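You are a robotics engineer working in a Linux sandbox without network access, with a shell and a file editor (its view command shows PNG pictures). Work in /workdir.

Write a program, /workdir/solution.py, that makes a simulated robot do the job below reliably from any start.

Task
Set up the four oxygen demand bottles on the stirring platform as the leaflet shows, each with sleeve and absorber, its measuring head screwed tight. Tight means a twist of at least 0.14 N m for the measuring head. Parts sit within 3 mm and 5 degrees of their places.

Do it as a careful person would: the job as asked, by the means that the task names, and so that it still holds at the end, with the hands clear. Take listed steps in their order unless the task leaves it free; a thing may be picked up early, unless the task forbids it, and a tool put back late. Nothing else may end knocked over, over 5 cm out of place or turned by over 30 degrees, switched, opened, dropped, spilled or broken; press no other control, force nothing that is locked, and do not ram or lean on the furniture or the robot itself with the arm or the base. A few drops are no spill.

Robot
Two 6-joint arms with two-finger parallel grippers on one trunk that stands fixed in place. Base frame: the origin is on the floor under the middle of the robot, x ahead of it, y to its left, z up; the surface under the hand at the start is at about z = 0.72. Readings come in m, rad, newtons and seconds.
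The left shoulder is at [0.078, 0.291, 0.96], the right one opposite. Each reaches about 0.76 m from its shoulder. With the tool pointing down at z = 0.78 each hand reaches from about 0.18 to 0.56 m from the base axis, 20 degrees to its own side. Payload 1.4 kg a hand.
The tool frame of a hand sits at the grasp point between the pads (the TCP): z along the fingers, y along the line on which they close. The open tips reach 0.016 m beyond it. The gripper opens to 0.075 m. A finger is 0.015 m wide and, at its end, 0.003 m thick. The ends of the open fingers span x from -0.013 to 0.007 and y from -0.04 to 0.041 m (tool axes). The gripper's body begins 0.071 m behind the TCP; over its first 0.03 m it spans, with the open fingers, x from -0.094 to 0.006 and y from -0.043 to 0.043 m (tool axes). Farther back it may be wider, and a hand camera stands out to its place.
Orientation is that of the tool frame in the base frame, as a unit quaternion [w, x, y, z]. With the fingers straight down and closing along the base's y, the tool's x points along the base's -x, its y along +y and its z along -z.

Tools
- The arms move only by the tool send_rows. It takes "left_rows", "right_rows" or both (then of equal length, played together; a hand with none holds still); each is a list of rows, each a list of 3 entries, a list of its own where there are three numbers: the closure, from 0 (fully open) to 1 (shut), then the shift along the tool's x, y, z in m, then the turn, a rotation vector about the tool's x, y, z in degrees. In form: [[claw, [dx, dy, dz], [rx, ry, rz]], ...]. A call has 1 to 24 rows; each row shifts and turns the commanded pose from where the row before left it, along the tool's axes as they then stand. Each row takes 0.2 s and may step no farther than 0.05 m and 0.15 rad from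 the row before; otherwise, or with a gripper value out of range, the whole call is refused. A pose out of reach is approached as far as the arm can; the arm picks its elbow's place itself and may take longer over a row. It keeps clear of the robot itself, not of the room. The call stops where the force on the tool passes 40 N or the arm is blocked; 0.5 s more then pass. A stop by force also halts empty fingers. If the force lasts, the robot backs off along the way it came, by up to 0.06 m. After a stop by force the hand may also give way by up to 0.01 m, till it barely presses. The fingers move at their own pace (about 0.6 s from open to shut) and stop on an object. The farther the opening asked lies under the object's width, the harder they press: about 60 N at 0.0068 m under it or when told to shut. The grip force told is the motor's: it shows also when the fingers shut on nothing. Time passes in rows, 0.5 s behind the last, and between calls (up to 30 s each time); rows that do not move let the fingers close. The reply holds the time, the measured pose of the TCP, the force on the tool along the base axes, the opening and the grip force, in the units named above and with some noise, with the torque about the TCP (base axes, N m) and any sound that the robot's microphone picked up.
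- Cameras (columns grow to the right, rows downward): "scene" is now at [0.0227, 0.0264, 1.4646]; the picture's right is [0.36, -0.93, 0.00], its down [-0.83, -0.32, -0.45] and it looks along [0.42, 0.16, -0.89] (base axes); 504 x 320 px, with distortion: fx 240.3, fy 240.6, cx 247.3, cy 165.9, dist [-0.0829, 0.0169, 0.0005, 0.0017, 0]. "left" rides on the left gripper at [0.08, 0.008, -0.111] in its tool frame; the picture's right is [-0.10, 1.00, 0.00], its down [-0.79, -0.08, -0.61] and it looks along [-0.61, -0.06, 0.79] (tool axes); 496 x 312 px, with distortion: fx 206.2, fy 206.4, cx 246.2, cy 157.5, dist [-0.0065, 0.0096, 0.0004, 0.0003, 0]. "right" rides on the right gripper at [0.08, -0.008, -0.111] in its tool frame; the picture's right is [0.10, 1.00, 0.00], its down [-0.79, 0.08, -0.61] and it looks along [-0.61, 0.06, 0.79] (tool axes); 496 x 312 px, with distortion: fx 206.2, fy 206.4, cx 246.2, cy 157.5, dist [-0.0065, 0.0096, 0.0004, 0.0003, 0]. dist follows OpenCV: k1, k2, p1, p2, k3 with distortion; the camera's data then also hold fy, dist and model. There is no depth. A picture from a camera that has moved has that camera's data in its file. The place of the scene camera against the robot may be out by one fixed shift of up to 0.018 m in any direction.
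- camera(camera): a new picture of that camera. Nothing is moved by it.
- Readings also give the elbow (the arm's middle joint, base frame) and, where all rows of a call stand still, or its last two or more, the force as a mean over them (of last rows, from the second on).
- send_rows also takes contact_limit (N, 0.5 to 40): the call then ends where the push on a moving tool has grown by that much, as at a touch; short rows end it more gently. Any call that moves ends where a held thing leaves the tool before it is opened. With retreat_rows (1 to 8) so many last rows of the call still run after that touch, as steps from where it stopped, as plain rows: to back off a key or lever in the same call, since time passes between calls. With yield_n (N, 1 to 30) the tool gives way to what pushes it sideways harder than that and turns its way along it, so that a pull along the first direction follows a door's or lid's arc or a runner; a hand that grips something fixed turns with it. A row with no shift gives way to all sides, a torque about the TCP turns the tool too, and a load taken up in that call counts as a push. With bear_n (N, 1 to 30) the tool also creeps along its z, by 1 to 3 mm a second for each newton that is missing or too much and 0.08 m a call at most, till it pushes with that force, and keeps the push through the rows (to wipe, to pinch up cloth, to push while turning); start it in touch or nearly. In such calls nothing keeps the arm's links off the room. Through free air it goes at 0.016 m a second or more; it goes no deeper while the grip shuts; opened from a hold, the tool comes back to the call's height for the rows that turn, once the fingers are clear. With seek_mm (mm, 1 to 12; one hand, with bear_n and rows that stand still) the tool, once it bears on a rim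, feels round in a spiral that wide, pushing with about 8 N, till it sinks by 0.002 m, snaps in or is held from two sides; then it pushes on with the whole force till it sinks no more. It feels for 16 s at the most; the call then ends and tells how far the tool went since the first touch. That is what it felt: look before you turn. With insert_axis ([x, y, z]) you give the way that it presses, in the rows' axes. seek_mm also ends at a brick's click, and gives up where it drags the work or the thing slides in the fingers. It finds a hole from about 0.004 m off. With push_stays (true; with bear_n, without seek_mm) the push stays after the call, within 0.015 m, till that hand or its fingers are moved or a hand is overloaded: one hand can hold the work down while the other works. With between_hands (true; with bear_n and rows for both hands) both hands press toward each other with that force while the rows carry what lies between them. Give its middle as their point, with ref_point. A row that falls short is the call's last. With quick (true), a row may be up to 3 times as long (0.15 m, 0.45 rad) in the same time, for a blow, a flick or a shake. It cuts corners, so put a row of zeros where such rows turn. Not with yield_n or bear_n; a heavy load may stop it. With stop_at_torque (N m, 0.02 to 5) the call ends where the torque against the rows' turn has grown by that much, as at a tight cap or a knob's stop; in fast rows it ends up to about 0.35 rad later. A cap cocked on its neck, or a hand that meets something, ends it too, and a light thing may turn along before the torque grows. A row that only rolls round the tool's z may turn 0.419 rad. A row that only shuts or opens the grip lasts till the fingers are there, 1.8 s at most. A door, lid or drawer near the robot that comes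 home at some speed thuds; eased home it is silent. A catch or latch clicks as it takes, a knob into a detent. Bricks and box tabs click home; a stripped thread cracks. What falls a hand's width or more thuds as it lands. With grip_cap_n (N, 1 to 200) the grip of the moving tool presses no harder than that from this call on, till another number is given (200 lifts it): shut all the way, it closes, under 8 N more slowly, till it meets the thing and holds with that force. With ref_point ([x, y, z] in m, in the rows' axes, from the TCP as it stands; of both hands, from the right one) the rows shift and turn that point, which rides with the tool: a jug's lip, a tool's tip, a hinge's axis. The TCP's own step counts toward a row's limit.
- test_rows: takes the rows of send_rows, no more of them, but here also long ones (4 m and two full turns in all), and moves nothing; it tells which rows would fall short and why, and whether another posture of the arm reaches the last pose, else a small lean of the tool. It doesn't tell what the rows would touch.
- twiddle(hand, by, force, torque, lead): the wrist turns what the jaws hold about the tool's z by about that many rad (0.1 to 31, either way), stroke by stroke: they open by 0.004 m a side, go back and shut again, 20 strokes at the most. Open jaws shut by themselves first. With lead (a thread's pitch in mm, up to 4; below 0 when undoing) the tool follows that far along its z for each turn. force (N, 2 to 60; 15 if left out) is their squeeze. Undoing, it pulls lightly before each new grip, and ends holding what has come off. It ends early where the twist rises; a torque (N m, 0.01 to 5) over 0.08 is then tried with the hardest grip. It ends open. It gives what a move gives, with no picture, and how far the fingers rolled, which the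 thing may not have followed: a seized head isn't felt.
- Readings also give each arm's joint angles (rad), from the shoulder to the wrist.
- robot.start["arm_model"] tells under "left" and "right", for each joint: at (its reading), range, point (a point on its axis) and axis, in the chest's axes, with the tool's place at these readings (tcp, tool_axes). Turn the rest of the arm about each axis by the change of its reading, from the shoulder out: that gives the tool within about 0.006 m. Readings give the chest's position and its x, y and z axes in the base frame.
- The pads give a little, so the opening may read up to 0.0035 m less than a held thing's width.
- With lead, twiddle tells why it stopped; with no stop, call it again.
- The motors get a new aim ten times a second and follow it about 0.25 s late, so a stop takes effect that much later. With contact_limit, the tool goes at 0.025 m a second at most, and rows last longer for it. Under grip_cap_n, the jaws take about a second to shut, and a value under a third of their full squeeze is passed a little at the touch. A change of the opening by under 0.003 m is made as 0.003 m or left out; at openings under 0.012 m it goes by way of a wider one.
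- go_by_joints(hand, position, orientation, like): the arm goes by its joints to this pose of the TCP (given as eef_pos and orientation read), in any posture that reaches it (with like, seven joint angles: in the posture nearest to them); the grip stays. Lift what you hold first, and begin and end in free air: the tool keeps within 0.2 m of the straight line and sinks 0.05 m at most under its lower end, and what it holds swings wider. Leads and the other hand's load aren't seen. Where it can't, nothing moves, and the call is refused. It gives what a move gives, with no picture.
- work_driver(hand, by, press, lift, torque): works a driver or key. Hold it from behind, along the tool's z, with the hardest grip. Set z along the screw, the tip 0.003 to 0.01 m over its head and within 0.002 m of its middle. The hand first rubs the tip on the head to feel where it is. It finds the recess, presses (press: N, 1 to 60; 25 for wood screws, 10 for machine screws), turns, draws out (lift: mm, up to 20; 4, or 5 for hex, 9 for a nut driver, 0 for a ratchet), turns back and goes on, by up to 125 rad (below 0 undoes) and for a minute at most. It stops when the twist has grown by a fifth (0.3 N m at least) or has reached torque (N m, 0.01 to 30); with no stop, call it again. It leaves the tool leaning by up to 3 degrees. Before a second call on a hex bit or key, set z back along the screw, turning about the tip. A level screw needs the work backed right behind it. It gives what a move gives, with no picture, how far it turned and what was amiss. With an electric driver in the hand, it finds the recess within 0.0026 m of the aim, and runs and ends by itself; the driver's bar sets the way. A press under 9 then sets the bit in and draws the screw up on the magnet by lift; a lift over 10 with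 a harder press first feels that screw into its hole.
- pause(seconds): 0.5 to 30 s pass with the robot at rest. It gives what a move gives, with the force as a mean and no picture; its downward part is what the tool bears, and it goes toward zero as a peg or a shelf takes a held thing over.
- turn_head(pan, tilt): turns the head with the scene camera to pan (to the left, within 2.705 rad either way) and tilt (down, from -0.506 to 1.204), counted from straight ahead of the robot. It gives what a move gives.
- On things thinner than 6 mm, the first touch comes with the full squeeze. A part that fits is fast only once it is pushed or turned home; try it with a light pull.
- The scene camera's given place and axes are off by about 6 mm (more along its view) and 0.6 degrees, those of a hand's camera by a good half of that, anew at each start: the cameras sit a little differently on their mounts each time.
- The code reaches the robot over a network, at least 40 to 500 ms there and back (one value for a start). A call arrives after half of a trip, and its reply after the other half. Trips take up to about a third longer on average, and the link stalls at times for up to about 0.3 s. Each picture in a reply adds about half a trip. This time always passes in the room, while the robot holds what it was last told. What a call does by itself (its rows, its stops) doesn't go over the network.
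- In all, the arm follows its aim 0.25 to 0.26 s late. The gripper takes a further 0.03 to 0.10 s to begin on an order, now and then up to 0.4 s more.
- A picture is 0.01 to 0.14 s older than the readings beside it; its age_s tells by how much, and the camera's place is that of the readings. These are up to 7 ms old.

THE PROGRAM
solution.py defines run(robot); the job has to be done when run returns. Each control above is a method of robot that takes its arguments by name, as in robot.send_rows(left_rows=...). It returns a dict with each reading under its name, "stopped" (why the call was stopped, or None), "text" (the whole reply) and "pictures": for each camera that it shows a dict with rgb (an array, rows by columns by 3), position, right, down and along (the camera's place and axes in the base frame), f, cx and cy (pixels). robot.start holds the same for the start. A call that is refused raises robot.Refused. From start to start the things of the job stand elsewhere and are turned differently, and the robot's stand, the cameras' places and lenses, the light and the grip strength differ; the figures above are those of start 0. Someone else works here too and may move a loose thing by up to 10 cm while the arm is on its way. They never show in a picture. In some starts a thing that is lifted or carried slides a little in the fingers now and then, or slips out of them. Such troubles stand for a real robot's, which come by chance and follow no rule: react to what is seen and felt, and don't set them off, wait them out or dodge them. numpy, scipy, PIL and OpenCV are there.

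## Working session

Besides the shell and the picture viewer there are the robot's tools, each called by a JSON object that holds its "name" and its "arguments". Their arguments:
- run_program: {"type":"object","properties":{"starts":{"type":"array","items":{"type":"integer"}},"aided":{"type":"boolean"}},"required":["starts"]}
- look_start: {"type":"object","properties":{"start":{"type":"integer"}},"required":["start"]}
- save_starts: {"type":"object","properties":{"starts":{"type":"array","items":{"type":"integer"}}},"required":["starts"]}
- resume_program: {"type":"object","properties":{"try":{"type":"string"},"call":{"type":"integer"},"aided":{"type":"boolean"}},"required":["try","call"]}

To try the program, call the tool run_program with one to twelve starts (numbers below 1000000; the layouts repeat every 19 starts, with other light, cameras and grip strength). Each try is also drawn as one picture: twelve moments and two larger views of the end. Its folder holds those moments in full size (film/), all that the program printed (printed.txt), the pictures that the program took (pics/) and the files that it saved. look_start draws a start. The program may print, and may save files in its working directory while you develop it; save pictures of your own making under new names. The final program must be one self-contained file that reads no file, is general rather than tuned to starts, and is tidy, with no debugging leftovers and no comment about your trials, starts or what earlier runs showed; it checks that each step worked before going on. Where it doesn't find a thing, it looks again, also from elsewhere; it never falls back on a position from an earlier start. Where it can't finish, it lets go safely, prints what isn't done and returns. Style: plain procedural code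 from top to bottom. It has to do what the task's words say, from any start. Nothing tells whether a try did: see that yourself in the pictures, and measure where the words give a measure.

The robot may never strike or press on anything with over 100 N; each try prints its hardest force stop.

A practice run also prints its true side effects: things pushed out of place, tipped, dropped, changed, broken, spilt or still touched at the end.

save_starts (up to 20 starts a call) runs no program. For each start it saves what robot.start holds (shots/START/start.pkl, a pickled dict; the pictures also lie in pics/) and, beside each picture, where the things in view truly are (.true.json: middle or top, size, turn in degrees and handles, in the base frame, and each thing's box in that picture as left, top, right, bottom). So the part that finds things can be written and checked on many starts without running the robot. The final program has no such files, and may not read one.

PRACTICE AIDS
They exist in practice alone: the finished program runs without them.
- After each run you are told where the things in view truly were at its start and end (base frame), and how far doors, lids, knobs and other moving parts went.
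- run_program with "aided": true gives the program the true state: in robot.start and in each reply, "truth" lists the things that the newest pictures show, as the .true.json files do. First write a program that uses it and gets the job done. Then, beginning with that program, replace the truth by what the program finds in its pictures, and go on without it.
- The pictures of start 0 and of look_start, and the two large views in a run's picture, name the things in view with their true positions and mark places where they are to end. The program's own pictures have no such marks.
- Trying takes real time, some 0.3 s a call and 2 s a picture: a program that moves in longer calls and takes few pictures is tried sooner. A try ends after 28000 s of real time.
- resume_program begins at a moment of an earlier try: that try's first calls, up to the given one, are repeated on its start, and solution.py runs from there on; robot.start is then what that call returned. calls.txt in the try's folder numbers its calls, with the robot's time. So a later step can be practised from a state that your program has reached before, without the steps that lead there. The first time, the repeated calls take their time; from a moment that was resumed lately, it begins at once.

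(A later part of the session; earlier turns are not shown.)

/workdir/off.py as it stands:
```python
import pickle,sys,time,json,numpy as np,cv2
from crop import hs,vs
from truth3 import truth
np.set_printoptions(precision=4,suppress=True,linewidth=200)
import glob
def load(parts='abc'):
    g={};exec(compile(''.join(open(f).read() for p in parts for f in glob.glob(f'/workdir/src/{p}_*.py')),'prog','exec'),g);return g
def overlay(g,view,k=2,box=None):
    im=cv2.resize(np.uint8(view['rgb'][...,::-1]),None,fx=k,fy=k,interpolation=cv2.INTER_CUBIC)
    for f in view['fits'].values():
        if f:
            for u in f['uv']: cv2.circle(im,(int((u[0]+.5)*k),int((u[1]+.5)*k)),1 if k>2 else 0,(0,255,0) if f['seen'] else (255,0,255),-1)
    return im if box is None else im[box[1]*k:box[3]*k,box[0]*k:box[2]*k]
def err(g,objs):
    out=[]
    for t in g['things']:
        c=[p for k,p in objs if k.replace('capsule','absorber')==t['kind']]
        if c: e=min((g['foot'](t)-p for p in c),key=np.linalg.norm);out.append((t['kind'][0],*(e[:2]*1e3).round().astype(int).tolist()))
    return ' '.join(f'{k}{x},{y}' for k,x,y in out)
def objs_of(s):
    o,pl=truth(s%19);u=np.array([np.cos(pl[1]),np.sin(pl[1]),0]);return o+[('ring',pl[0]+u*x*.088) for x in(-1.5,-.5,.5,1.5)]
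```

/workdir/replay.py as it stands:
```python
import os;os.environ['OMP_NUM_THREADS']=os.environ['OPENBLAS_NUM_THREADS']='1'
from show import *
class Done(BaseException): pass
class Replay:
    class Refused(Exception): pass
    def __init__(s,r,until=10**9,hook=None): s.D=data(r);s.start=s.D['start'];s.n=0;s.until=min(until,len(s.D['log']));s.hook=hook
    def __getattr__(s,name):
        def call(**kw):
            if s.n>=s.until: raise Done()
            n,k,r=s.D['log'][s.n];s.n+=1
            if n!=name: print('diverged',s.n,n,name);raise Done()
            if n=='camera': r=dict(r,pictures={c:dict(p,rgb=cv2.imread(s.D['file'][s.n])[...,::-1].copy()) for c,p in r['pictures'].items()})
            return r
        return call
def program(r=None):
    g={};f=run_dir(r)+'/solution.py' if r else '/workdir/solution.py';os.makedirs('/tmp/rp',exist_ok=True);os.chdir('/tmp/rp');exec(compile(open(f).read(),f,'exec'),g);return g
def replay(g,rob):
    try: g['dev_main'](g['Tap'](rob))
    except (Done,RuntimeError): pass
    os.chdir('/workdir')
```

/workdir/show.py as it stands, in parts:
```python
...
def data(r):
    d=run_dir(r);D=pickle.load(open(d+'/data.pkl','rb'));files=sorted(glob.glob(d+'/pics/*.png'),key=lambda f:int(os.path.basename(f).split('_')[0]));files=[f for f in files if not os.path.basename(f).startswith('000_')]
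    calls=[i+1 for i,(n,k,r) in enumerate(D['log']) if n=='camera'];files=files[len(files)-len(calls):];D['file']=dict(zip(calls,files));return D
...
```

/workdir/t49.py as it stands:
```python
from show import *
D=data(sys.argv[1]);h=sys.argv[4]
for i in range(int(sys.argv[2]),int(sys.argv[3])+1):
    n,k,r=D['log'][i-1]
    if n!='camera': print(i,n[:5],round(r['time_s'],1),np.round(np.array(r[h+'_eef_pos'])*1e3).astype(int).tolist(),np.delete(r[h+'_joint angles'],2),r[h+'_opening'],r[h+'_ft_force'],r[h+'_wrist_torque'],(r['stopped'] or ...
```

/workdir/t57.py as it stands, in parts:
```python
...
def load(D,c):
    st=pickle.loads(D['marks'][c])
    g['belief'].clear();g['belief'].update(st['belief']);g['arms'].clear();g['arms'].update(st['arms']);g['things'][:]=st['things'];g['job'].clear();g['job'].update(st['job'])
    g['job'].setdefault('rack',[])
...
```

```bash
cd /workdir && python3 t49.py 046_start5728 232 310 left | cut -c1-170; sed -n '/^def posts/,$p' src/c_vision.py
```

```text
232 send_ 319.1 [751, 489, 802] [-0.229  1.333  1.047 -0.642  1.749  0.044] 0.0747 [-0.3, -0.3, 0.3] [-0.02, 0.14, 0.03] 
233 send_ 322.2 [748, 489, 855] [-0.229  1.178  1.042 -0.377  1.751  0.044] 0.0747 [-2.0, -0.2, -1.7] [0.04, -0.07, 0.05] 
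236 send_ 329.1 [748, 490, 857] [-0.23   1.176  1.037 -0.375  1.749  0.044] 0.0747 [-0.5, -0.1, -2.0] [0.01, -0.06, 0.04] 
237 send_ 331.6 [749, 490, 857] [-0.23   1.176  1.037 -0.374  1.749  0.044] 0.0747 [-0.6, -0.5, -2.5] [-0.01, -0.03, 0.02] 
238 go_by 332.5 [748, 490, 857] [-0.23   1.176  1.037 -0.374  1.749  0.044] 0.0747 [-0.2, -0.7, -1.8] [0.05, -0.04, 0.03] 
239 send_ 333.5 [748, 490, 858] [-0.23   1.176  1.037 -0.374  1.749  0.044] 0.0747 [0.4, -0.8, -1.9] [0.05, -0.07, 0.02] 
240 send_ 335.4 [750, 492, 868] [-0.241  1.272  0.623  0.152  1.723  0.086] 0.0747 [-6.3, -1.7, 0.5] [0.03, -0.01, -0.03] 
242 send_ 336.9 [750, 488, 868] [-0.236  1.269  0.628  0.15   1.724  0.087] 0.0747 [3.0, 0.8, -0.2] [-0.02, 0.0, -0.06] 
243 send_ 338.0 [750, 489, 866] [-0.237  1.269  0.632  0.15   1.724  0.087] 0.0747 [3.0, 1.4, 0.9] [0.01, 0.02, -0.05] 
244 send_ 339.1 [749, 490, 866] [-0.237  1.272  0.628  0.154  1.737  0.091] 0.0747 [-7.2, -2.1, 1.0] [-0.01, -0.04, -0.04] 
245 send_ 340.2 [750, 490, 867] [-0.237  1.272  0.625  0.155  1.733  0.089] 0.0747 [-6.8, -1.6, 0.3] [0.02, -0.07, 0.0] 
246 send_ 341.4 [750, 490, 867] [-0.239  1.271  0.627  0.154  1.724  0.089] 0.0747 [-1.2, -0.2, -0.2] [0.02, 0.0, 0.05] 
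247 send_ 342.5 [750, 490, 867] [-0.237  1.271  0.627  0.154  1.724  0.089] 0.0747 [-1.2, -1.2, 0.5] [0.05, -0.03, 0.02] 
248 send_ 343.6 [750, 490, 867] [-0.237  1.272  0.625  0.155  1.73   0.091] 0.0747 [-3.5, -0.1, -0.1] [0.03, -0.02, -0.01] 
249 send_ 344.8 [750, 490, 867] [-0.237  1.271  0.627  0.154  1.731  0.087] 0.0747 [-1.2, -1.0, 0.0] [0.0, -0.01, -0.01] 
250 send_ 345.9 [749, 490, 867] [-0.237  1.271  0.627  0.154  1.731  0.087] 0.0747 [-1.0, -0.5, 0.7] [0.01, -0.02, -0.01] 
251 send_ 347.0 [749, 490, 867] [-0.237  1.271  0.627  0.154  1.731  0.087] 0.0747 [-1.4, -0.4, 0.4] [-0.03, -0.03, 0.01] 
252 send_ 349.3 [744, 489, 797] [-0.237  1.326  0.808 -0.096  1.73   0.087] 0.0747 [-6.8, -1.7, 2.5] [-0.02, 0.02, -0.01] 
253 send_ 350.4 [743, 489, 794] [-0.237  1.332  0.812 -0.105  1.73   0.087] 0.0747 [-0.9, -0.4, 1.4] [-0.03, 0.09, -0.02] 
254 send_ 351.7 [743, 488, 792] [-0.237  1.332  0.819 -0.113  1.728  0.091] 0.0747 [-4.9, -1.7, 2.5] [0.02, 0.01, -0.01] 
255 send_ 352.8 [743, 489, 792] [-0.239  1.332  0.819 -0.113  1.728  0.091] 0.0747 [-1.6, -0.3, 1.2] [0.04, 0.03, -0.02] 
256 send_ 353.9 [742, 489, 791] [-0.239  1.332  0.826 -0.119  1.728  0.091] 0.0747 [1.0, 0.4, 1.5] [0.0, 0.01, -0.01] 
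257 send_ 355.1 [742, 488, 790] [-0.236  1.332  0.826 -0.117  1.735  0.091] 0.0747 [-3.2, -0.4, 1.4] [0.01, 0.03, -0.05] 
258 send_ 356.3 [742, 486, 789] [-0.236  1.333  0.824 -0.112  1.726  0.093] 0.0747 [-10.3, -2.7, 2.9] [-0.05, 0.05, -0.05] 
259 send_ 357.5 [742, 487, 789] [-0.236  1.333  0.824 -0.112  1.73   0.091] 0.0747 [-5.2, -0.6, 1.5] [-0.06, -0.03, 0.02] 
261 send_ 359.1 [742, 488, 791] [-0.237  1.335  0.81  -0.101  1.728  0.091] 0.0747 [-2.1, -0.3, 1.1] [0.0, 0.05, 0.04] 
262 send_ 360.2 [744, 487, 792] [-0.236  1.333  0.812 -0.108  1.731  0.089] 0.0747 [0.9, 0.9, -0.1] [0.02, 0.0, 0.03] 
263 send_ 361.4 [744, 487, 793] [-0.236  1.335  0.808 -0.106  1.731  0.089] 0.0747 [-2.9, -0.4, -0.8] [0.0, -0.02, 0.0] 
264 send_ 362.5 [745, 488, 795] [-0.236  1.335  0.801 -0.103  1.73   0.089] 0.0747 [-3.2, -0.5, 0.2] [0.01, -0.06, 0.02] 
265 send_ 363.8 [746, 488, 798] [-0.234  1.333  0.794 -0.098  1.74   0.089] 0.0747 [6.3, 1.2, -2.3] [-0.01, 0.07, -0.02] 
266 send_ 365.0 [747, 488, 800] [-0.234  1.333  0.792 -0.103  1.733  0.089] 0.0747 [3.7, 1.0, -0.1] [-0.04, 0.04, 0.01] 
267 send_ 366.2 [747, 487, 801] [-0.234  1.332  0.792 -0.101  1.735  0.089] 0.0747 [7.9, 1.9, -3.6] [-0.02, -0.09, 0.01] 
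268 send_ 367.3 [748, 487, 802] [-0.236  1.332  0.789 -0.101  1.724  0.089] 0.0747 [-4.0, -0.5, -0.9] [-0.02, -0.09, -0.03] 
269 send_ 368.4 [748, 489, 802] [-0.237  1.332  0.787 -0.099  1.73   0.091] 0.0747 [2.9, 0.3, -2.6] [0.02, -0.03, 0.01] 
270 send_ 369.6 [748, 489, 804] [-0.237  1.326  0.792 -0.101  1.73   0.091] 0.0747 [7.4, 1.0, -2.2] [-0.03, 0.03, -0.04] 
271 send_ 372.1 [752, 490, 885] [-0.236  1.342  0.398  0.33   1.73   0.091] 0.0747 [-5.3, -2.7, -0.6] [0.01, -0.05, -0.05] 
272 send_ 373.6 [753, 490, 886] [-0.236  1.34   0.398  0.328  1.73   0.091] 0.0747 [-0.4, 0.1, -0.4] [-0.01, 0.02, -0.01] 
273 send_ 374.5 [754, 488, 896] [-0.244  1.361  0.321  0.38   1.684  0.077] 0.0747 [3.4, 0.6, -0.2] [-0.04, -0.03, 0.0] 
274 send_ 376.0 [754, 489, 895] [-0.244  1.361  0.321  0.38   1.684  0.077] 0.0747 [0.8, 0.0, -0.2] [-0.03, -0.04, 0.04] 
275 send_ 377.0 [753, 488, 897] [-0.243  1.361  0.311  0.396  1.689  0.079] 0.0747 [-2.0, -0.3, 0.2] [0.03, -0.03, -0.06] 
276 send_ 378.5 [753, 489, 898] [-0.243  1.363  0.304  0.398  1.691  0.079] 0.0747 [-1.9, -1.1, 0.5] [-0.01, -0.07, -0.04] 
277 send_ 380.1 [743, 486, 858] [-0.265  1.216  0.766  0.077  1.583  0.028] 0.0747 [-4.1, -1.7, -1.5] [0.0, 0.09, 0.07] 
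279 send_ 381.5 [744, 487, 861] [-0.265  1.215  0.757  0.077  1.583  0.028] 0.0747 [-2.1, -0.6, -1.7] [0.01, 0.0, 0.09] 
280 send_ 382.6 [746, 489, 867] [-0.272  1.215  0.742  0.084  1.564  0.024] 0.0747 [5.2, 0.8, -1.6] [-0.01, -0.01, 0.07] 
281 send_ 383.8 [746, 487, 867] [-0.269  1.215  0.742  0.084  1.567  0.024] 0.0747 [0.6, 1.1, -1.8] [-0.03, -0.05, -0.01] 
282 send_ 384.9 [746, 488, 867] [-0.269  1.216  0.74   0.084  1.574  0.017] 0.0747 [-0.7, -0.2, -1.6] [-0.03, -0.03, -0.05] 
283 send_ 386.0 [746, 488, 868] [-0.267  1.215  0.742  0.084  1.578  0.019] 0.0747 [3.0, 1.6, -1.8] [0.0, -0.05, -0.07] 
284 send_ 387.1 [746, 488, 868] [-0.269  1.215  0.74   0.084  1.571  0.023] 0.0747 [0.4, 0.0, -0.9] [0.05, -0.05, 0.02] 
285 send_ 389.5 [742, 488, 799] [-0.269  1.297  0.869 -0.143  1.576  0.026] 0.0747 [0.7, -1.3, 1.7] [-0.03, 0.06, -0.03] 
286 send_ 390.6 [740, 486, 790] [-0.267  1.306  0.885 -0.162  1.578  0.026] 0.0747 [3.5, 1.0, 0.2] [-0.01, 0.06, -0.05] 
287 send_ 391.8 [736, 486, 782] [-0.271  1.309  0.904 -0.173  1.571  0.026] 0.0747 [-6.8, -1.4, 1.6] [0.03, -0.12, -0.02] 
288 send_ 392.9 [736, 485, 781] [-0.271  1.309  0.904 -0.171  1.566  0.024] 0.0747 [-6.0, -2.4, 2.5] [0.02, 0.02, 0.06] 
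289 send_ 394.0 [736, 485, 781] [-0.271  1.309  0.904 -0.173  1.567  0.024] 0.0747 [-2.7, -1.4, 1.5] [-0.03, 0.04, 0.02] 
290 send_ 396.3 [737, 485, 855] [-0.269  1.208  0.768  0.115  1.569  0.024] 0.0747 [-0.3, 0.1, -1.7] [-0.01, -0.07, -0.01] 
291 send_ 397.8 [737, 485, 855] [-0.269  1.208  0.766  0.115  1.569  0.024] 0.0747 [0.3, 0.7, -3.2] [0.0, -0.06, -0.04] 
292 send_ 399.7 [748, 488, 875] [-0.175  1.419  0.302  0.356  2.037  0.237] 0.0747 [1.0, 0.2, 1.0] [0.0, 0.04, -0.06] 
294 send_ 402.4 [742, 487, 798] [-0.173  1.393  0.679 -0.014  2.042  0.236] 0.0747 [-0.1, 0.7, 0.6] [0.01, 0.1, -0.03] 
295 send_ 403.5 [742, 486, 791] [-0.173  1.41   0.667 -0.012  2.042  0.236] 0.0747 [-6.1, -1.0, 1.8] [0.0, 0.03, -0.02] 
296 send_ 404.6 [742, 488, 792] [-0.173  1.412  0.665 -0.019  2.049  0.236] 0.0747 [-1.2, -0.8, 1.1] [-0.06, 0.03, 0.02] 
297 send_ 405.8 [742, 488, 792] [-0.173  1.412  0.665 -0.021  2.049  0.236] 0.0747 [0.9, -0.2, 1.5] [-0.01, 0.04, -0.02] 
299 send_ 407.3 [742, 488, 792] [-0.173  1.412  0.667 -0.021  2.049  0.236] 0.0747 [0.9, 0.8, 0.6] [-0.01, 0.03, -0.01] 
300 send_ 408.4 [742, 487, 791] [-0.173  1.415  0.66  -0.019  2.049  0.236] 0.0747 [-6.9, -1.4, 0.5] [0.03, -0.09, 0.01] 
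301 send_ 409.6 [742, 488, 791] [-0.173  1.415  0.663 -0.021  2.049  0.236] 0.0747 [1.4, 0.6, 0.9] [0.04, 0.02, 0.01] 
302 send_ 410.7 [742, 488, 790] [-0.173  1.415  0.661 -0.019  2.049  0.236] 0.0747 [-5.7, -0.9, 1.2] [0.0, 0.0, 0.01] 
303 send_ 411.8 [742, 488, 790] [-0.173  1.417  0.661 -0.019  2.049  0.236] 0.0747 [-6.0, -1.1, 1.9] [-0.01, -0.01, 0.0] 
304 send_ 413.5 [742, 488, 791] [-0.173  1.415  0.663 -0.026  2.051  0.234] 0.0545 [-0.2, 0.2, 1.3] [-0.01, 0.1, -0.02] 
305 send_ 415.6 [744, 488, 832] [-0.173  1.367  0.585  0.122  2.051  0.234] 0.0545 [1.4, 1.1, -5.5] [0.03, -0.1, 0.0] 
306 send_ 417.4 [742, 487, 921] [-0.176  1.332  0.3    0.438  2.037  0.262] 0.0545 [-3.5, -1.6, -1.1] [0.05, -0.1, 0.02] 
307 send_ 418.4 [743, 487, 926] [-0.176  1.332  0.29   0.438  2.037  0.262] 0.0545 [-2.3, -1.5, -1.4] [0.08, -0.05, -0.02] 
308 send_ 424.0 [742, 488, 926] [-0.176  1.337  0.276  0.447  2.037  0.262] 0.0545 [-3.9, -0.7, 0.2] [0.08, -0.1, 0.02] 
309 send_ 425.9 [742, 488, 926] [-0.176  1.337  0.274  0.449  2.037  0.262] 0.0545 [-2.2, -0.2, -1.4] [0.05, -0.05, 0.01] 
310 send_ 431.5 [715, 346, 906] [0.026 0.927 1.14  0.014 2.028 0.264] 0.0545 [-3.5, 0.9, -4.1] [-0.01, -0.05, 0.01] 
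def posts(kind, place, axis=UP):
    """The boxes that a part takes up."""
    radius, half = RADIUS[kind], HEIGHT[kind] / 2
    if not upright(axis):
        x, y, z = place + axis * half
        return [[x, y, np.arctan2(axis[1], axis[0]), (half - radius / 2) * np.hypot(*axis[:2]), 0, radius,
                 z + max(radius, -axis[2] * half)]]
    steps = [(0.028, 0.09), (0.022, 0.1), (0.016, 0.125)] if kind == 'bottle' else [(radius, 2 * half)]
    return [[place[0], place[1], 0, 0, 0, radius, place[2] + top] for radius, top in steps]


def occupied(clear_at=()):
    """Boxes for the platform and for the things that rest somewhere, but for those at some places."""
    boxes = stand_of('ring', 0.185, 0.055)
    for thing in things:
        if not thing['hand'] and all(distance(foot(thing), place) > 0.02 for place in clear_at):
            boxes += posts(thing['kind'], foot(thing), thing['frame'][:, 2])
    return boxes


def obstacles(clear_at=()):
    return BODY + job['leaflet'] + job['rack'] + occupied(clear_at)
```

```bash
cd /workdir && cat t50.py; time python3 t50.py 046_start5728 250 290 2>&1 | cut -c1-220 | tail -60
```

```text
from replay import *
r,lo,hi=sys.argv[1],int(sys.argv[2]),int(sys.argv[3])
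g=program(r);rob=Replay(r,hi);g['print']=lambda *a,**k:None
inner=g['play'];st=g['settle'];cur={}
def play(hand,aims,**k):
    res=inner(hand,aims,**k)
    if rob.n>=lo:
        a=g['arms'][hand];e=''
        if cur: 
            now,ax,_=g['hand_frame'](hand);e=((cur['p']+cur['a']@cur['l']-now-ax@cur['l'])*1e3).round(1);e=(e.tolist(),'whole',((g['joints_for'](hand,cur['p'],cur['a'])-a['q'])*1e3).round().astype(int).tolist())
        print(rob.n,hand[0],'lead',(g['spare_lead'](hand)*1e3).round().astype(int).tolist(),'q',(a['q']*1e3).round().astype(int).tolist(),*e)
    return res
def settle(hand,point,axes,lever=(0,0,0),*a,**k):
    cur.update(p=point,a=axes,l=np.array(lever,float));res=st(hand,point,axes,lever,*a,**k);cur.clear()
    if rob.n>=lo: print('   settled',res)
    return res
g['play']=play;g['settle']=settle
replay(g,rob)
250 l lead [1, -64, 189, -175, 8, 5] q [-237, 1271, 627, 154, 1731, 87] [-2.0, -0.6, 7.6] whole [0, -91, 207, -187, 0, 3]
251 l lead [1, -64, 189, -175, 8, 7] q [-237, 1271, 627, 154, 1731, 87] [-2.0, -0.6, 7.6] whole [0, -91, 207, -187, 0, 3]
   settled True
252 l lead [1, 11, 69, -130, 4, 7] q [-238, 1326, 808, -96, 1730, 87]
253 l lead [2, 11, 66, -121, 4, 9] q [-238, 1331, 812, -105, 1730, 87] [4.2, 0.5, 0.3] whole [1, 2, 41, -98, 0, 3]
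254 l lead [1, 11, 58, -113, 6, 7] q [-237, 1332, 819, -113, 1728, 91] [4.4, 1.6, 2.0] whole [0, 2, 34, -91, 3, -1]
255 l lead [2, 11, 59, -113, 8, 7] q [-239, 1331, 819, -113, 1728, 91] [4.6, 0.7, 1.9] whole [1, 2, 34, -91, 3, -1]
256 l lead [3, 12, 51, -107, 10, 7] q [-240, 1331, 826, -119, 1728, 91] [5.4, 0.2, 3.4] whole [2, 2, 27, -85, 2, -1]
257 l lead [2, 13, 52, -108, 5, 7] q [-237, 1332, 825, -118, 1735, 91] [5.4, 1.1, 3.7] whole [-1, 2, 28, -86, -4, -1]
258 l lead [1, 11, 54, -114, 5, 5] q [-236, 1333, 824, -112, 1726, 93] [5.4, 3.5, 5.4] whole [-2, 0, 29, -91, 5, -3]
259 l lead [1, 12, 53, -114, 5, -1] q [-236, 1333, 824, -112, 1730, 91] [5.7, 2.7, 5.2] whole [-2, 0, 29, -92, 1, -1]
   settled True
261 l lead [3, -10, 67, -125, 9, -1] q [-237, 1336, 810, -101, 1728, 91] [4.7, -0.4, 3.8] whole [3, -8, 54, -109, 4, -1]
262 l lead [4, -15, 65, -118, 10, 1] q [-236, 1334, 812, -108, 1731, 89] [3.6, 0.2, 1.9] whole [1, -6, 52, -102, 2, 1]
263 l lead [4, -20, 69, -120, 11, 1] q [-235, 1334, 808, -106, 1731, 89] [3.1, 0.3, 1.0] whole [1, -6, 56, -104, 2, 1]
264 l lead [5, -26, 76, -123, 13, 1] q [-236, 1335, 801, -103, 1730, 89] [2.1, -0.3, -0.9] whole [2, -7, 63, -107, 3, 1]
265 l lead [2, -30, 83, -128, 5, 1] q [-233, 1334, 794, -98, 1740, 89] [1.2, -0.3, -4.0] whole [-1, -6, 70, -112, -7, 1]
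266 l lead [4, -35, 85, -123, 1, 1] q [-235, 1334, 792, -103, 1733, 89] [0.1, -0.5, -5.5] whole [0, -6, 72, -107, -1, 1]
267 l lead [1, -38, 85, -125, -1, 4] q [-233, 1332, 792, -101, 1735, 89] [-0.4, 1.0, -6.5] whole [-2, -4, 72, -109, -2, 1]
268 l lead [-2, -39, 88, -125, 6, 4] q [-235, 1332, 789, -101, 1724, 89] [-1.3, 1.0, -7.9] whole [0, -4, 75, -109, 9, 1]
269 l lead [0, -40, 90, -127, 7, 2] q [-237, 1332, 788, -98, 1730, 91] [-0.7, -1.0, -8.3] whole [2, -4, 77, -112, 2, -1]
270 l lead [0, -35, 85, -125, 9, 2] q [-237, 1327, 792, -101, 1730, 91] [-0.8, -1.1, -10.3] whole [2, 1, 72, -109, 3, -1]
   settled False
271 l lead [0, -158, 339, -254, 4, 2] q [-237, 1342, 398, 329, 1730, 91]
272 l lead [-1, -156, 338, -253, 4, 2] q [-236, 1341, 398, 328, 1730, 91]
273 l lead [-6, -145, 349, -243, -6, -5] q [-244, 1361, 321, 380, 1684, 77]
274 l lead [-5, -146, 349, -243, -6, -5] q [-244, 1362, 322, 380, 1684, 77]
275 l lead [-6, -142, 352, -254, -3, -3] q [-242, 1361, 311, 397, 1689, 79]
276 l lead [-5, -145, 359, -255, -5, -3] q [-243, 1363, 304, 398, 1691, 79]
277 l lead [-7, -64, 115, -143, -17, -8] q [-265, 1216, 766, 77, 1583, 28]
279 l lead [-10, -64, 124, -143, -27, -12] q [-265, 1216, 757, 77, 1583, 28] [1.7, 1.4, 13.4] whole [-4, -57, 120, -137, -13, -5]
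280 l lead [-7, -63, 139, -150, -14, -12] q [-272, 1215, 742, 84, 1564, 24] [0.3, -0.6, 7.6] whole [2, -57, 135, -144, 6, -1]
281 l lead [-3, -64, 139, -150, -7, -12] q [-268, 1215, 742, 84, 1567, 24] [-0.3, 1.2, 7.5] whole [-1, -57, 136, -144, 3, -1]
282 l lead [-3, -65, 141, -150, -5, -5] q [-268, 1217, 740, 84, 1574, 17] [0.0, -0.4, 7.7] whole [-1, -58, 137, -144, -4, 6]
283 l lead [-5, -63, 139, -150, -12, 4] q [-266, 1215, 742, 84, 1578, 19] [-0.1, 0.3, 7.0] whole [-3, -56, 136, -144, -8, 4]
284 l lead [-4, -64, 141, -150, -12, 4] q [-269, 1215, 740, 84, 1571, 23] [-0.0, -0.2, 7.0] whole [0, -57, 137, -145, -1, 0]
   settled True
285 l lead [-4, 19, 48, -112, -10, 1] q [-269, 1297, 869, -143, 1576, 26]
286 l lead [-6, 24, 32, -93, -17, -5] q [-267, 1306, 885, -162, 1578, 26] [5.9, 1.9, 4.2] whole [-2, 9, 9, -70, -8, -3]
287 l lead [-4, 28, 15, -83, -16, -7] q [-270, 1309, 904, -173, 1571, 26] [9.8, 1.7, 12.5] whole [1, 6, -10, -59, -1, -3]
288 l lead [-4, 27, 16, -84, -16, -5] q [-270, 1310, 903, -172, 1566, 24] [9.8, 2.4, 13.1] whole [1, 4, -10, -60, 4, -1]
289 l lead [-4, 27, 15, -83, -18, -5] q [-270, 1309, 904, -173, 1567, 24] [9.8, 2.5, 13.1] whole [1, 5, -11, -59, 3, -1]
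   settled False
290 l lead [-5, -59, 118, -133, -9, -4] q [-269, 1207, 768, 116, 1569, 24]
real	0m13.348s
user	0m12.483s
sys	0m1.052s
```

```bash
cd /workdir && grep -v "look\|let_go" runs/046_start5721/dev.txt | awk -F'[# ]' '($2>195 && $2<250) || $2>535' | cut -c1-220; tail -5 runs/046_start5721/printed.txt
```

```text
#198 line_up True b12 err [0.2, 0.3, -0.8] in hand [0.0, 0.2, -75.8] [ 0.4 -0.9] open 0.054 TRUE  dz -0.3 tilt 0
#199 lower True [-0.2, -1.9, 1.4]
#200 lower True [1.4, -0.9, 3.1]
#205 seated True b12 [-0.5, -0.7, 0.0] [0. 0.] TRUE 0.748 0
#205 CARRY b15 [0.7712 0.5188 0.7199] r0 left [ 72.  17. -42.] 2.4
#221 close_in True left b15 [0.2, 0.6, 0.3]
#223 >> ['stopped in row 7 (left hand): the held thing left the tool; the commanded pose is now the measured one']
#224 take False b15 open 0.0 38.1
#224 RECOVER b15
#536 line_up True s11 err [-0.0, 0.4, -0.8] in hand [4.8, -0.1, -46.1] [-0.2  0.1] open 0.018 TRUE [0.0, 0.0] dz 0.1 tilt 0
#537 lower True [-1.1, 0.5, -3.9]
#538 lower True [-1.0, 1.0, -1.7]
#543 seated True s11 [-0.3, 0.3, -0.0] [0. 0.] TRUE 0.839 0
#543 CARRY a19 [0.452  0.0153 0.7269] s11 left [ 40. -76. -10.] 0.6
#564 close_in True left a19 [-0.4, -0.5, 0.8]
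#566 take True a19 open 0.0108 21.7
#568 >> ['heard: thud', 'stopped in row 6 (left hand): the held thing left the tool; the commanded pose is now the measured one']
#569 TRAVEL FAILED left [0.6338 0.2    0.9614] [0.3659 0.2444 0.9593]
#569 RECOVER a19
#594 fit absorber 0.6 [ 0.289 -0.42   0.752] [0. 0. 1.]
#602 fit absorber 0.42 [ 0.289 -0.42   0.752] [0. 0. 1.]
#602 fit absorber 0.94 [0.353 0.242 0.726] [-0.91  0.41 -0.  ]
#611 fit absorber 0.97 [0.354 0.237 0.727] [ 0.93 -0.38 -0.  ]
#611 CARRY a21 [0.331  0.2465 0.7274] s11 left [ 84. -11. -10.] 3.0
#631 close_in False left a21 [-6.6, 3.0, 42.9]
#631 take False a21 open 0.0382 0.1
#631 RECOVER a21
#631 CARRY a21 [0.3286 0.2479 0.7274] s11 left [ 68. -11. -10.] 3.9
#647 close_in False left a21 [-8.0, 3.0, 49.2]
#647 take False a21 open 0.0382 0.0
#647 RECOVER a21
#647 CARRY a21 [0.3283 0.2475 0.7274] s11 left [ 88. -11. -26.] 5.0
#661 close_in False left a21 [-2.8, 0.7, 45.7]
#661 take False a21 open 0.0382 0.0
#661 RECOVER a21
#661 CARRY a21 [0.3255 0.2456 0.727 ] s11 left [ 64. -12. -10.] 5.9
#667 close_in False left a21 [1.6, -0.9, 51.9]
#667 take False a21 open 0.0382 0.1
  File "solution.py", line 2327, in too_many
    raise SystemError('gave up')
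SystemError: gave up

calls 667 cpu 48
```

```bash
cd /workdir && grep -v "look\|let_go\|turn\|regrip" runs/043_start5702/dev.txt | awk -F'[# ]' '$2>1150' | cut -c1-200 | head -70
```

```text
#1153 >> ['left hand out of reach, approached as far as the arm can: row 18 (row 18: the arm is stretched; short by 0.013 m and 0.035 rad)']
#1154 >> ['left hand out of reach, approached as far as the arm can: row 1 (row 1: the arm is stretched; short by 0.019 m and 0.052 rad)']
#1154 TRAVEL FAILED left [0.588  0.1134 0.96  ] [ 0.4259 -0.2054  0.9029]
#1155 >> ['left hand out of reach, approached as far as the arm can: row 1 (row 1: the arm is stretched; short by 0.03 m and 0.035 rad)']
#1157 TRAVEL FAILED left [0.1008 0.5365 1.03  ] [0.2463 0.3755 0.9701]
#1160 inspect True h7
#1160 SCREWED False h7 1.3
#1160 CARRY h5 [ 0.7143 -0.2271  0.7198] b14 right [48.  6. 38.] 0.4
#1161 TRAVEL FAILED left [0.1008 0.5365 1.03  ] [0.2467 0.3777 0.9656]
#1174 close_in True right h5 [-0.3, 0.1, -2.0]
#1176 take True h5 open 0.0506 55.5
#1182 >> ['left hand out of reach, approached as far as the arm can: row 2 (row 2: the arm would meet the other arm; short by 0.022 m and 0.087 rad)']
#1182 TRAVEL FAILED left [0.5414 0.1035 0.96  ] [ 0.4085 -0.1201  0.9273]
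#1183 >> ['right hand out of reach, approached as far as the arm can: row 1 (row 1: the arm would meet the other arm; short by 0.005 m and 0.0 rad)']
#1199 >> ['right hand out of reach, approached as far as the arm can: row 2 (row 2: the arm would meet the other arm; short by 0.003 m and 0.0 rad)']
#1200 >> ['right hand out of reach, approached as far as the arm can: row 1 (row 1: the arm would meet the other arm; short by 0.003 m and 0.0 rad)']
#1227 line_up False h5 err [-9.7, -5.0, -2.3] in hand [0.1, -0.1, -35.5] [-0.4  1. ] open 0.0506 TRUE [-9.0, -3.0] dz -0.7 tilt 2
#1266 line_up False h5 err [-10.4, -6.1, -6.6] in hand [-0.0, -0.0, -35.7] [-0.4  1.3] open 0.0506 TRUE [-10.0, -4.0] dz -0.5 tilt 2
#1289 line_up False h5 err [-9.9, -5.3, -0.3] in hand [0.3, -0.0, -35.6] [-0.3  1.1] open 0.0506 TRUE [-10.0, -4.0] dz -0.0 tilt 1
#1344 line_up False h5 err [0.5, -0.7, 5.7] in hand [0.3, -0.1, -35.5] [-0.4  0.9] open 0.0506 TRUE [-1.0, 0.0] dz 0.0 tilt 2
#1346 >> ['left hand out of reach, approached as far as the arm can: row 2 (row 2: the arm would meet the other arm; short by 0.006 m and 0.0 rad)']
#1347 >> ['left hand out of reach, approached as far as the arm can: row 1 (row 1: the arm would meet the other arm; short by 0.01 m and 0.035 rad)']
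#1348 >> ['left hand out of reach, approached as far as the arm can: row 1 (row 1: the arm would meet the other arm; short by 0.02 m and 0.087 rad)']
#1348 TRAVEL FAILED left [0.1008 0.5365 1.03  ] [ 0.3737 -0.1704  0.9092]
#1352 >> ['left hand out of reach, approached as far as the arm can: row 2 (row 2: the arm would meet the other arm; short by 0.023 m and 0.07 rad)']
#1353 >> ['left hand out of reach, approached as far as the arm can: row 1 (row 1: the arm would meet the other arm; short by 0.036 m and 0.087 rad)']
#1354 >> ['left hand out of reach, approached as far as the arm can: row 15 (row 15: the arm is stretched; short by 0.012 m and 0.0 rad)']
#1355 >> ['left hand out of reach, approached as far as the arm can: row 1 (row 1: the arm is stretched; short by 0.01 m and 0.0 rad)']
#1355 TRAVEL FAILED left [0.5971 0.1414 0.96  ] [ 0.5912 -0.0612  0.9766]
#1356 >> ['stopped in row 9 (left hand): the force on the tool passed its limit at 40 N (the readings are from after the stop); the commanded pose is now the measured one']
#1367 line_up False h5 err [4.7, -0.4, 46.9] in hand [0.5, 0.0, -35.5] [-0.3  0.5] open 0.0506 TRUE  dz 0.3 tilt 3
#1370 lower True [8.3, 2.0, 3.7]
#1375 RECOVER h5
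#1375 CARRY h5 [ 0.7222 -0.2266  0.7199] b14 right [52.  6. 14.] 1.5
#1376 >> ['left hand out of reach, approached as far as the arm can: row 1 (row 1: the arm is stretched; short by 0.027 m and 0.017 rad)', 'stopped in row 2 (left hand): the force on the tool passed i
#1377 TRAVEL FAILED left [0.1008 0.5365 1.03  ] [ 0.5604 -0.0497  0.8795]
#1397 close_in True right h5 [0.6, 0.4, -1.5]
#1399 take True h5 open 0.0504 55.7
#1400 >> ['right hand out of reach, approached as far as the arm can: row 17 (row 17: the arm would meet the other arm; short by 0.022 m and 0.017 rad)']
#1401 >> ['right hand out of reach, approached as far as the arm can: row 1 (row 1: the arm would meet the other arm; short by 0.012 m and 0.0 rad)']
#1401 TRAVEL FAILED right [0.6061 0.0094 0.9509] [ 0.6598 -0.0837  0.9983]
#1405 >> ['right hand out of reach, approached as far as the arm can: row 1 (row 1: the arm is stretched; short by 0.015 m and 0.0 rad)']
#1415 line_up False h5 err [62.6, -108.8, 76.5] in hand [-1.6, -0.1, -36.8] [-0.3 -0.1] open 0.0504 TRUE [68.0, -111.0] dz 2.1 tilt 3
#1416 >> ['right hand out of reach, approached as far as the arm can: row 1 (row 1: the arm is stretched; short by 0.034 m and 0.017 rad)']
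#1417 >> ['right hand out of reach, approached as far as the arm can: row 1 (row 1: the arm is stretched; short by 0.016 m and 0.0 rad)']
#1428 line_up False h5 err [49.5, -94.1, 39.1] in hand [-2.6, -0.1, -36.5] [-0.  -1.2] open 0.0504 TRUE [58.0, -97.0] dz 0.4 tilt 1
#1429 >> ['right hand out of reach, approached as far as the arm can: row 1 (row 1: the arm is stretched; short by 0.011 m and 0.0 rad)']
#1430 >> ['right hand out of reach, approached as far as the arm can: row 1 (row 1: the arm is stretched; short by 0.022 m and 0.017 rad)']
#1441 line_up False h5 err [51.4, -102.5, 40.3] in hand [-2.9, -0.1, -36.4] [ 0.  -1.3] open 0.0504 TRUE [60.0, -105.0] dz 0.3 tilt 1
#1442 >> ['right hand out of reach, approached as far as the arm can: row 1 (row 1: the arm is stretched; short by 0.008 m and 0.0 rad)']
#1443 >> ['right hand out of reach, approached as far as the arm can: row 1 (row 1: the arm is stretched; short by 0.018 m and 0.017 rad)']
#1454 line_up False h5 err [54.0, -102.8, 40.9] in hand [-1.7, -0.1, -36.9] [-0.2  0.1] open 0.0504 TRUE [62.0, -106.0] dz 0.6 tilt 1
#1455 >> ['right hand out of reach, approached as far as the arm can: row 1 (row 1: the arm is stretched; short by 0.012 m and 0.0 rad)']
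#1459 >> ['right hand out of reach, approached as far as the arm can: row 1 (row 1: the arm is stretched; short by 0.028 m and 0.017 rad)']
#1459 TRAVEL FAILED right [ 0.7238 -0.2263  0.8069] [ 0.6698 -0.1065  1.015 ]
#1463 >> ['right hand out of reach, approached as far as the arm can: row 1 (row 1: the arm is stretched; short by 0.032 m and 0.0 rad)']
#1475 line_up False h5 err [-20.8, 47.0, 98.5] in hand [-1.5, -0.2, -36.9] [-0.4  0.1] open 0.0504 TRUE  dz 2.6 tilt 1
#1479 lower False [-17.7, 37.6, 80.6]
#1481 >> ['heard: thud']
#1482 >> ['right hand out of reach, approached as far as the arm can: row 5 (row 5: the arm is stretched; short by 0.007 m and 0.0 rad)']
#1484 RECOVER h5
#1484 CARRY h5 [ 0.6847 -0.152   0.72  ] b14 right [52. 13. 54.] 2.1
#1489 >> ['right hand out of reach, approached as far as the arm can: row 1 (row 1: the arm is stretched; short by 0.023 m and 0.017 rad)']
#1489 TRAVEL FAILED right [ 0.6847 -0.152   0.808 ] [ 0.6657 -0.1112  1.0326]
#1489 close_in False right h5 [-19.0, 40.8, 274.6]
#1489 take False h5 open 0.0749 0.1
#1489 RECOVER h5
#1489 CARRY h5 [ 0.6847 -0.152   0.72  ] b14 right [52. 45. 54.] 2.8
#1491 >> ['right hand out of reach, approached as far as the arm can: row 1 (row 1: the arm is stretched; short by 0.035 m and 0.0 rad)']
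#1491 TRAVEL FAILED right [ 0.6847 -0.152   0.808 ] [ 0.6652 -0.111   1.0332]
```

```bash
cd /workdir && python3 t49.py 046_start5721 611 667 left | cut -c1-150; python3 - <<'E'
import pickle,numpy as np
D=pickle.load(open('/workdir/runs/046_start5721/data.pkl','rb'))
for c in range(600,667):
    n,k,r=D['log'][c-1]
    if n=='camera':
        print(c,k,[(x['name'][:10],x['centre'],x['yaw'],x['tilt'],x['foot_top_z']) for x in r['truth'] if abs(x['centre'][0]-.37)<.08 and abs(x['centre'][1]-.22)<.08])
E
```

```text
612 send_ 1087.3 [102, 536, 1030] [-1.396 -0.08   1.688  1.379  1.569  0.007] 0.0382 [0.3, -1.4, -0.7] [0.03, -0.04, 0.01] 
613 send_ 1090.5 [102, 536, 1030] [-1.396 -0.08   1.688  1.379  1.569  0.007] 0.0382 [-0.3, 0.1, -0.6] [0.01, -0.05, -0.01] 
614 go_by 1091.5 [102, 536, 1030] [-1.396 -0.08   1.688  1.379  1.569  0.007] 0.0382 [-0.4, -0.6, -0.5] [0.01, -0.04, 0.03] 
615 send_ 1092.4 [102, 536, 1030] [-1.396 -0.08   1.688  1.379  1.569  0.007] 0.0382 [0.3, -0.8, -1.3] [0.04, -0.02, 0.01] 
616 send_ 1098.0 [307, 234, 980] [ 0.278  0.134  1.688  1.353  1.573 -0.084] 0.0382 [0.3, -0.4, 2.0] [0.01, 0.04, 0.0] 
617 send_ 1100.8 [383, 214, 770] [ 0.272  0.689  1.785  0.703  1.573 -0.089] 0.0382 [-3.2, 0.2, 2.0] [0.0, 0.02, -0.02] 
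619 send_ 1102.6 [382, 213, 770] [ 0.274  0.689  1.784  0.707  1.569 -0.087] 0.0382 [-1.1, 0.6, 1.3] [0.01, 0.0, -0.03] 
620 send_ 1104.4 [379, 214, 752] [ 0.276  0.731  1.803  0.654  1.573 -0.086] 0.0378 [-2.6, 0.0, 11.0] [0.12, -0.09, 0.0] 
621 send_ 1105.5 [379, 214, 752] [ 0.276  0.731  1.803  0.653  1.574 -0.084] 0.0378 [1.6, -1.8, 11.7] [0.21, -0.03, -0.03] 
622 send_ 1106.7 [379, 214, 752] [ 0.276  0.731  1.803  0.653  1.574 -0.084] 0.0378 [-0.5, -0.3, 12.3] [0.18, -0.08, -0.01] 
623 send_ 1107.9 [379, 214, 751] [ 0.279  0.733  1.805  0.651  1.583 -0.079] 0.0378 [-0.4, 0.2, 12.2] [0.16, -0.09, -0.02] 
624 send_ 1109.1 [378, 215, 750] [ 0.278  0.733  1.81   0.646  1.581 -0.08 ] 0.0378 [0.0, -1.2, 11.6] [0.23, -0.03, -0.02] 
625 send_ 1110.2 [378, 215, 750] [ 0.278  0.733  1.81   0.646  1.581 -0.08 ] 0.0378 [0.3, -1.0, 12.1] [0.18, -0.11, -0.01] 
626 send_ 1111.4 [376, 215, 749] [ 0.276  0.733  1.817  0.642  1.578 -0.084] 0.0378 [-0.5, -2.0, 12.7] [0.29, -0.2, -0.02] 
627 send_ 1112.6 [376, 215, 749] [ 0.276  0.737  1.808  0.651  1.578 -0.084] 0.0382 [-3.9, -0.4, 11.5] [0.22, -0.16, 0.03] 
628 send_ 1113.7 [376, 215, 749] [ 0.276  0.74   1.805  0.656  1.576 -0.086] 0.0378 [1.0, -1.4, 11.0] [0.31, -0.12, -0.01] 
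629 send_ 1114.9 [376, 215, 749] [ 0.276  0.74   1.805  0.656  1.576 -0.084] 0.0378 [1.9, -1.3, 11.3] [0.27, -0.11, -0.06] 
630 send_ 1116.1 [376, 215, 749] [ 0.274  0.74   1.805  0.654  1.574 -0.084] 0.0378 [0.7, -1.7, 11.8] [0.26, -0.17, -0.08] 
631 send_ 1117.7 [374, 217, 776] [ 0.269  0.67   1.796  0.742  1.571 -0.089] 0.0382 [-0.4, -1.1, -2.5] [0.04, -0.06, 0.03] 
632 send_ 1119.8 [374, 217, 776] [ 0.269  0.67   1.796  0.742  1.571 -0.089] 0.0382 [0.1, -1.0, -1.7] [0.03, -0.06, 0.03] 
633 send_ 1121.5 [382, 213, 758] [ 0.286  0.965  1.419  1.07   1.595 -0.065] 0.0382 [-4.3, 1.6, 1.2] [-0.05, 0.01, 0.04] 
635 send_ 1123.1 [380, 212, 759] [ 0.284  0.967  1.417  1.077  1.588 -0.063] 0.0382 [-5.5, 1.2, 0.9] [-0.01, -0.06, 0.0] 
636 send_ 1124.7 [381, 210, 750] [ 0.3    0.997  1.403  1.066  1.609 -0.058] 0.0382 [-1.8, 0.2, 10.1] [0.11, -0.07, -0.08] 
637 send_ 1125.9 [381, 212, 750] [ 0.295  0.998  1.403  1.066  1.609 -0.058] 0.0378 [-0.4, -0.9, 10.4] [0.16, -0.08, -0.01] 
638 send_ 1127.0 [372, 213, 748] [ 0.293  0.998  1.424  1.072  1.595 -0.063] 0.0382 [0.8, -0.9, 9.0] [0.08, -0.05, 0.02] 
639 send_ 1128.4 [373, 213, 748] [ 0.293  1.009  1.408  1.086  1.597 -0.063] 0.0378 [0.6, -1.9, 7.5] [0.1, -0.03, -0.06] 
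640 send_ 1129.6 [372, 213, 748] [ 0.293  1.009  1.408  1.087  1.597 -0.061] 0.0378 [-4.0, -0.7, 9.1] [0.16, -0.01, -0.06] 
641 send_ 1130.8 [373, 213, 748] [ 0.293  1.009  1.408  1.087  1.597 -0.063] 0.0378 [2.5, -3.1, 9.1] [0.12, -0.07, -0.02] 
642 send_ 1131.9 [372, 214, 748] [ 0.291  1.004  1.417  1.08   1.597 -0.065] 0.0378 [0.5, -2.9, 7.3] [0.21, -0.15, -0.06] 
643 send_ 1133.1 [372, 214, 748] [ 0.29   1.009  1.41   1.087  1.599 -0.059] 0.0378 [-5.1, -2.6, 9.9] [0.19, -0.13, -0.1] 
644 send_ 1134.2 [373, 214, 748] [ 0.29   1.009  1.408  1.086  1.597 -0.059] 0.0378 [1.8, -3.7, 8.2] [0.17, -0.11, -0.09] 
645 send_ 1135.4 [373, 214, 748] [ 0.29   1.009  1.408  1.086  1.599 -0.059] 0.0378 [2.0, -4.8, 9.6] [0.1, -0.12, -0.05] 
646 send_ 1136.6 [372, 214, 748] [ 0.29   1.004  1.417  1.079  1.599 -0.061] 0.0378 [3.4, -4.3, 8.9] [0.14, -0.08, -0.01] 
647 send_ 1138.2 [373, 216, 776] [ 0.288  0.93   1.426  1.134  1.6   -0.065] 0.0382 [3.2, -1.3, -2.5] [-0.01, -0.03, 0.05] 
648 send_ 1140.3 [373, 216, 776] [ 0.288  0.93   1.426  1.134  1.6   -0.065] 0.0382 [2.4, -1.3, -0.8] [-0.04, -0.06, 0.03] 
649 send_ 1142.5 [378, 216, 768] [ 0.269  0.625  1.894  0.595  1.567 -0.087] 0.0382 [2.1, -1.6, -1.2] [0.04, 0.0, 0.01] 
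651 send_ 1144.2 [376, 214, 770] [ 0.276  0.618  1.901  0.595  1.567 -0.091] 0.0382 [3.9, 0.4, -1.0] [0.01, 0.02, -0.02] 
652 send_ 1145.3 [375, 211, 769] [ 0.278  0.616  1.906  0.588  1.55  -0.093] 0.0382 [2.0, -0.6, -1.7] [0.07, 0.02, -0.01] 
653 send_ 1146.9 [378, 211, 755] [ 0.284  0.654  1.909  0.539  1.567 -0.086] 0.0378 [-3.5, 1.1, 14.3] [0.19, -0.14, -0.04] 
654 send_ 1148.1 [378, 210, 755] [ 0.286  0.656  1.909  0.539  1.573 -0.084] 0.0378 [-2.3, 0.3, 14.5] [0.23, -0.08, -0.01] 
655 send_ 1149.2 [378, 212, 755] [ 0.283  0.658  1.906  0.541  1.571 -0.084] 0.0378 [0.2, -1.1, 16.0] [0.27, -0.03, 0.0] 
656 send_ 1150.4 [378, 212, 755] [ 0.283  0.654  1.911  0.538  1.571 -0.086] 0.0378 [1.2, -0.2, 16.6] [0.29, -0.1, 0.05] 
657 send_ 1151.6 [378, 212, 755] [ 0.283  0.651  1.916  0.532  1.569 -0.087] 0.0378 [1.5, -1.1, 16.4] [0.34, -0.11, 0.05] 
658 send_ 1152.7 [378, 211, 755] [ 0.284  0.653  1.916  0.532  1.569 -0.087] 0.0382 [1.2, -1.7, 15.9] [0.3, -0.07, 0.07] 
659 send_ 1153.9 [378, 212, 754] [ 0.283  0.653  1.916  0.532  1.569 -0.089] 0.0382 [0.2, 0.1, 16.2] [0.35, -0.14, 0.05] 
660 send_ 1155.1 [378, 211, 755] [ 0.284  0.653  1.916  0.532  1.569 -0.087] 0.0382 [0.3, -0.4, 15.8] [0.31, -0.08, 0.02] 
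661 send_ 1156.6 [374, 212, 781] [ 0.281  0.586  1.899  0.63   1.56  -0.091] 0.0382 [1.5, -0.4, -2.8] [0.02, 0.0, 0.05] 
662 send_ 1158.8 [374, 212, 781] [ 0.281  0.586  1.899  0.628  1.56  -0.091] 0.0382 [0.4, -0.4, -1.8] [0.07, -0.07, -0.01] 
663 send_ 1161.0 [376, 209, 756] [ 0.302  1.025  1.351  1.148  1.599 -0.054] 0.0382 [-3.0, 1.7, 0.7] [-0.05, -0.03, 0.0] 
665 send_ 1162.7 [376, 209, 758] [ 0.305  1.033  1.33   1.173  1.604 -0.059] 0.0382 [-4.7, 1.3, 1.2] [0.01, -0.08, 0.07] 
666 send_ 1164.2 [376, 210, 751] [ 0.305  1.068  1.302  1.183  1.611 -0.051] 0.0378 [-3.6, 0.7, 9.8] [0.09, -0.05, -0.02] 
667 send_ 1165.9 [378, 208, 778] [ 0.309  1.005  1.3    1.236  1.611 -0.054] 0.0382 [-0.6, 0.7, -1.0] [0.02, -0.03, -0.02] 
602 {'camera': 'right'} [('absorber c', [0.363, 0.227, 0.726], 67.0, 90, [0.718, 0.734])]
606 {'camera': 'left'} [('absorber c', [0.363, 0.227, 0.726], 67.0, 90, [0.718, 0.734])]
611 {'camera': 'right'} [('absorber c', [0.363, 0.227, 0.726], 67.0, 90, [0.718, 0.734])]
618 {'camera': 'left'} [('absorber c', [0.363, 0.227, 0.726], 67.0, 90, [0.718, 0.734])]
634 {'camera': 'left'} [('absorber c', [0.363, 0.227, 0.726], 67.0, 90, [0.718, 0.734])]
650 {'camera': 'left'} [('absorber c', [0.359, 0.225, 0.726], 67.0, 90, [0.718, 0.734])]
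664 {'camera': 'left'} [('absorber c', [0.359, 0.225, 0.726], 67.0, 90, [0.718, 0.734])]
```

```bash
cd /workdir && K=1.6 C=2 python3 show.py 046_start5721 606 611 618 650
```

```text
(no output)
```

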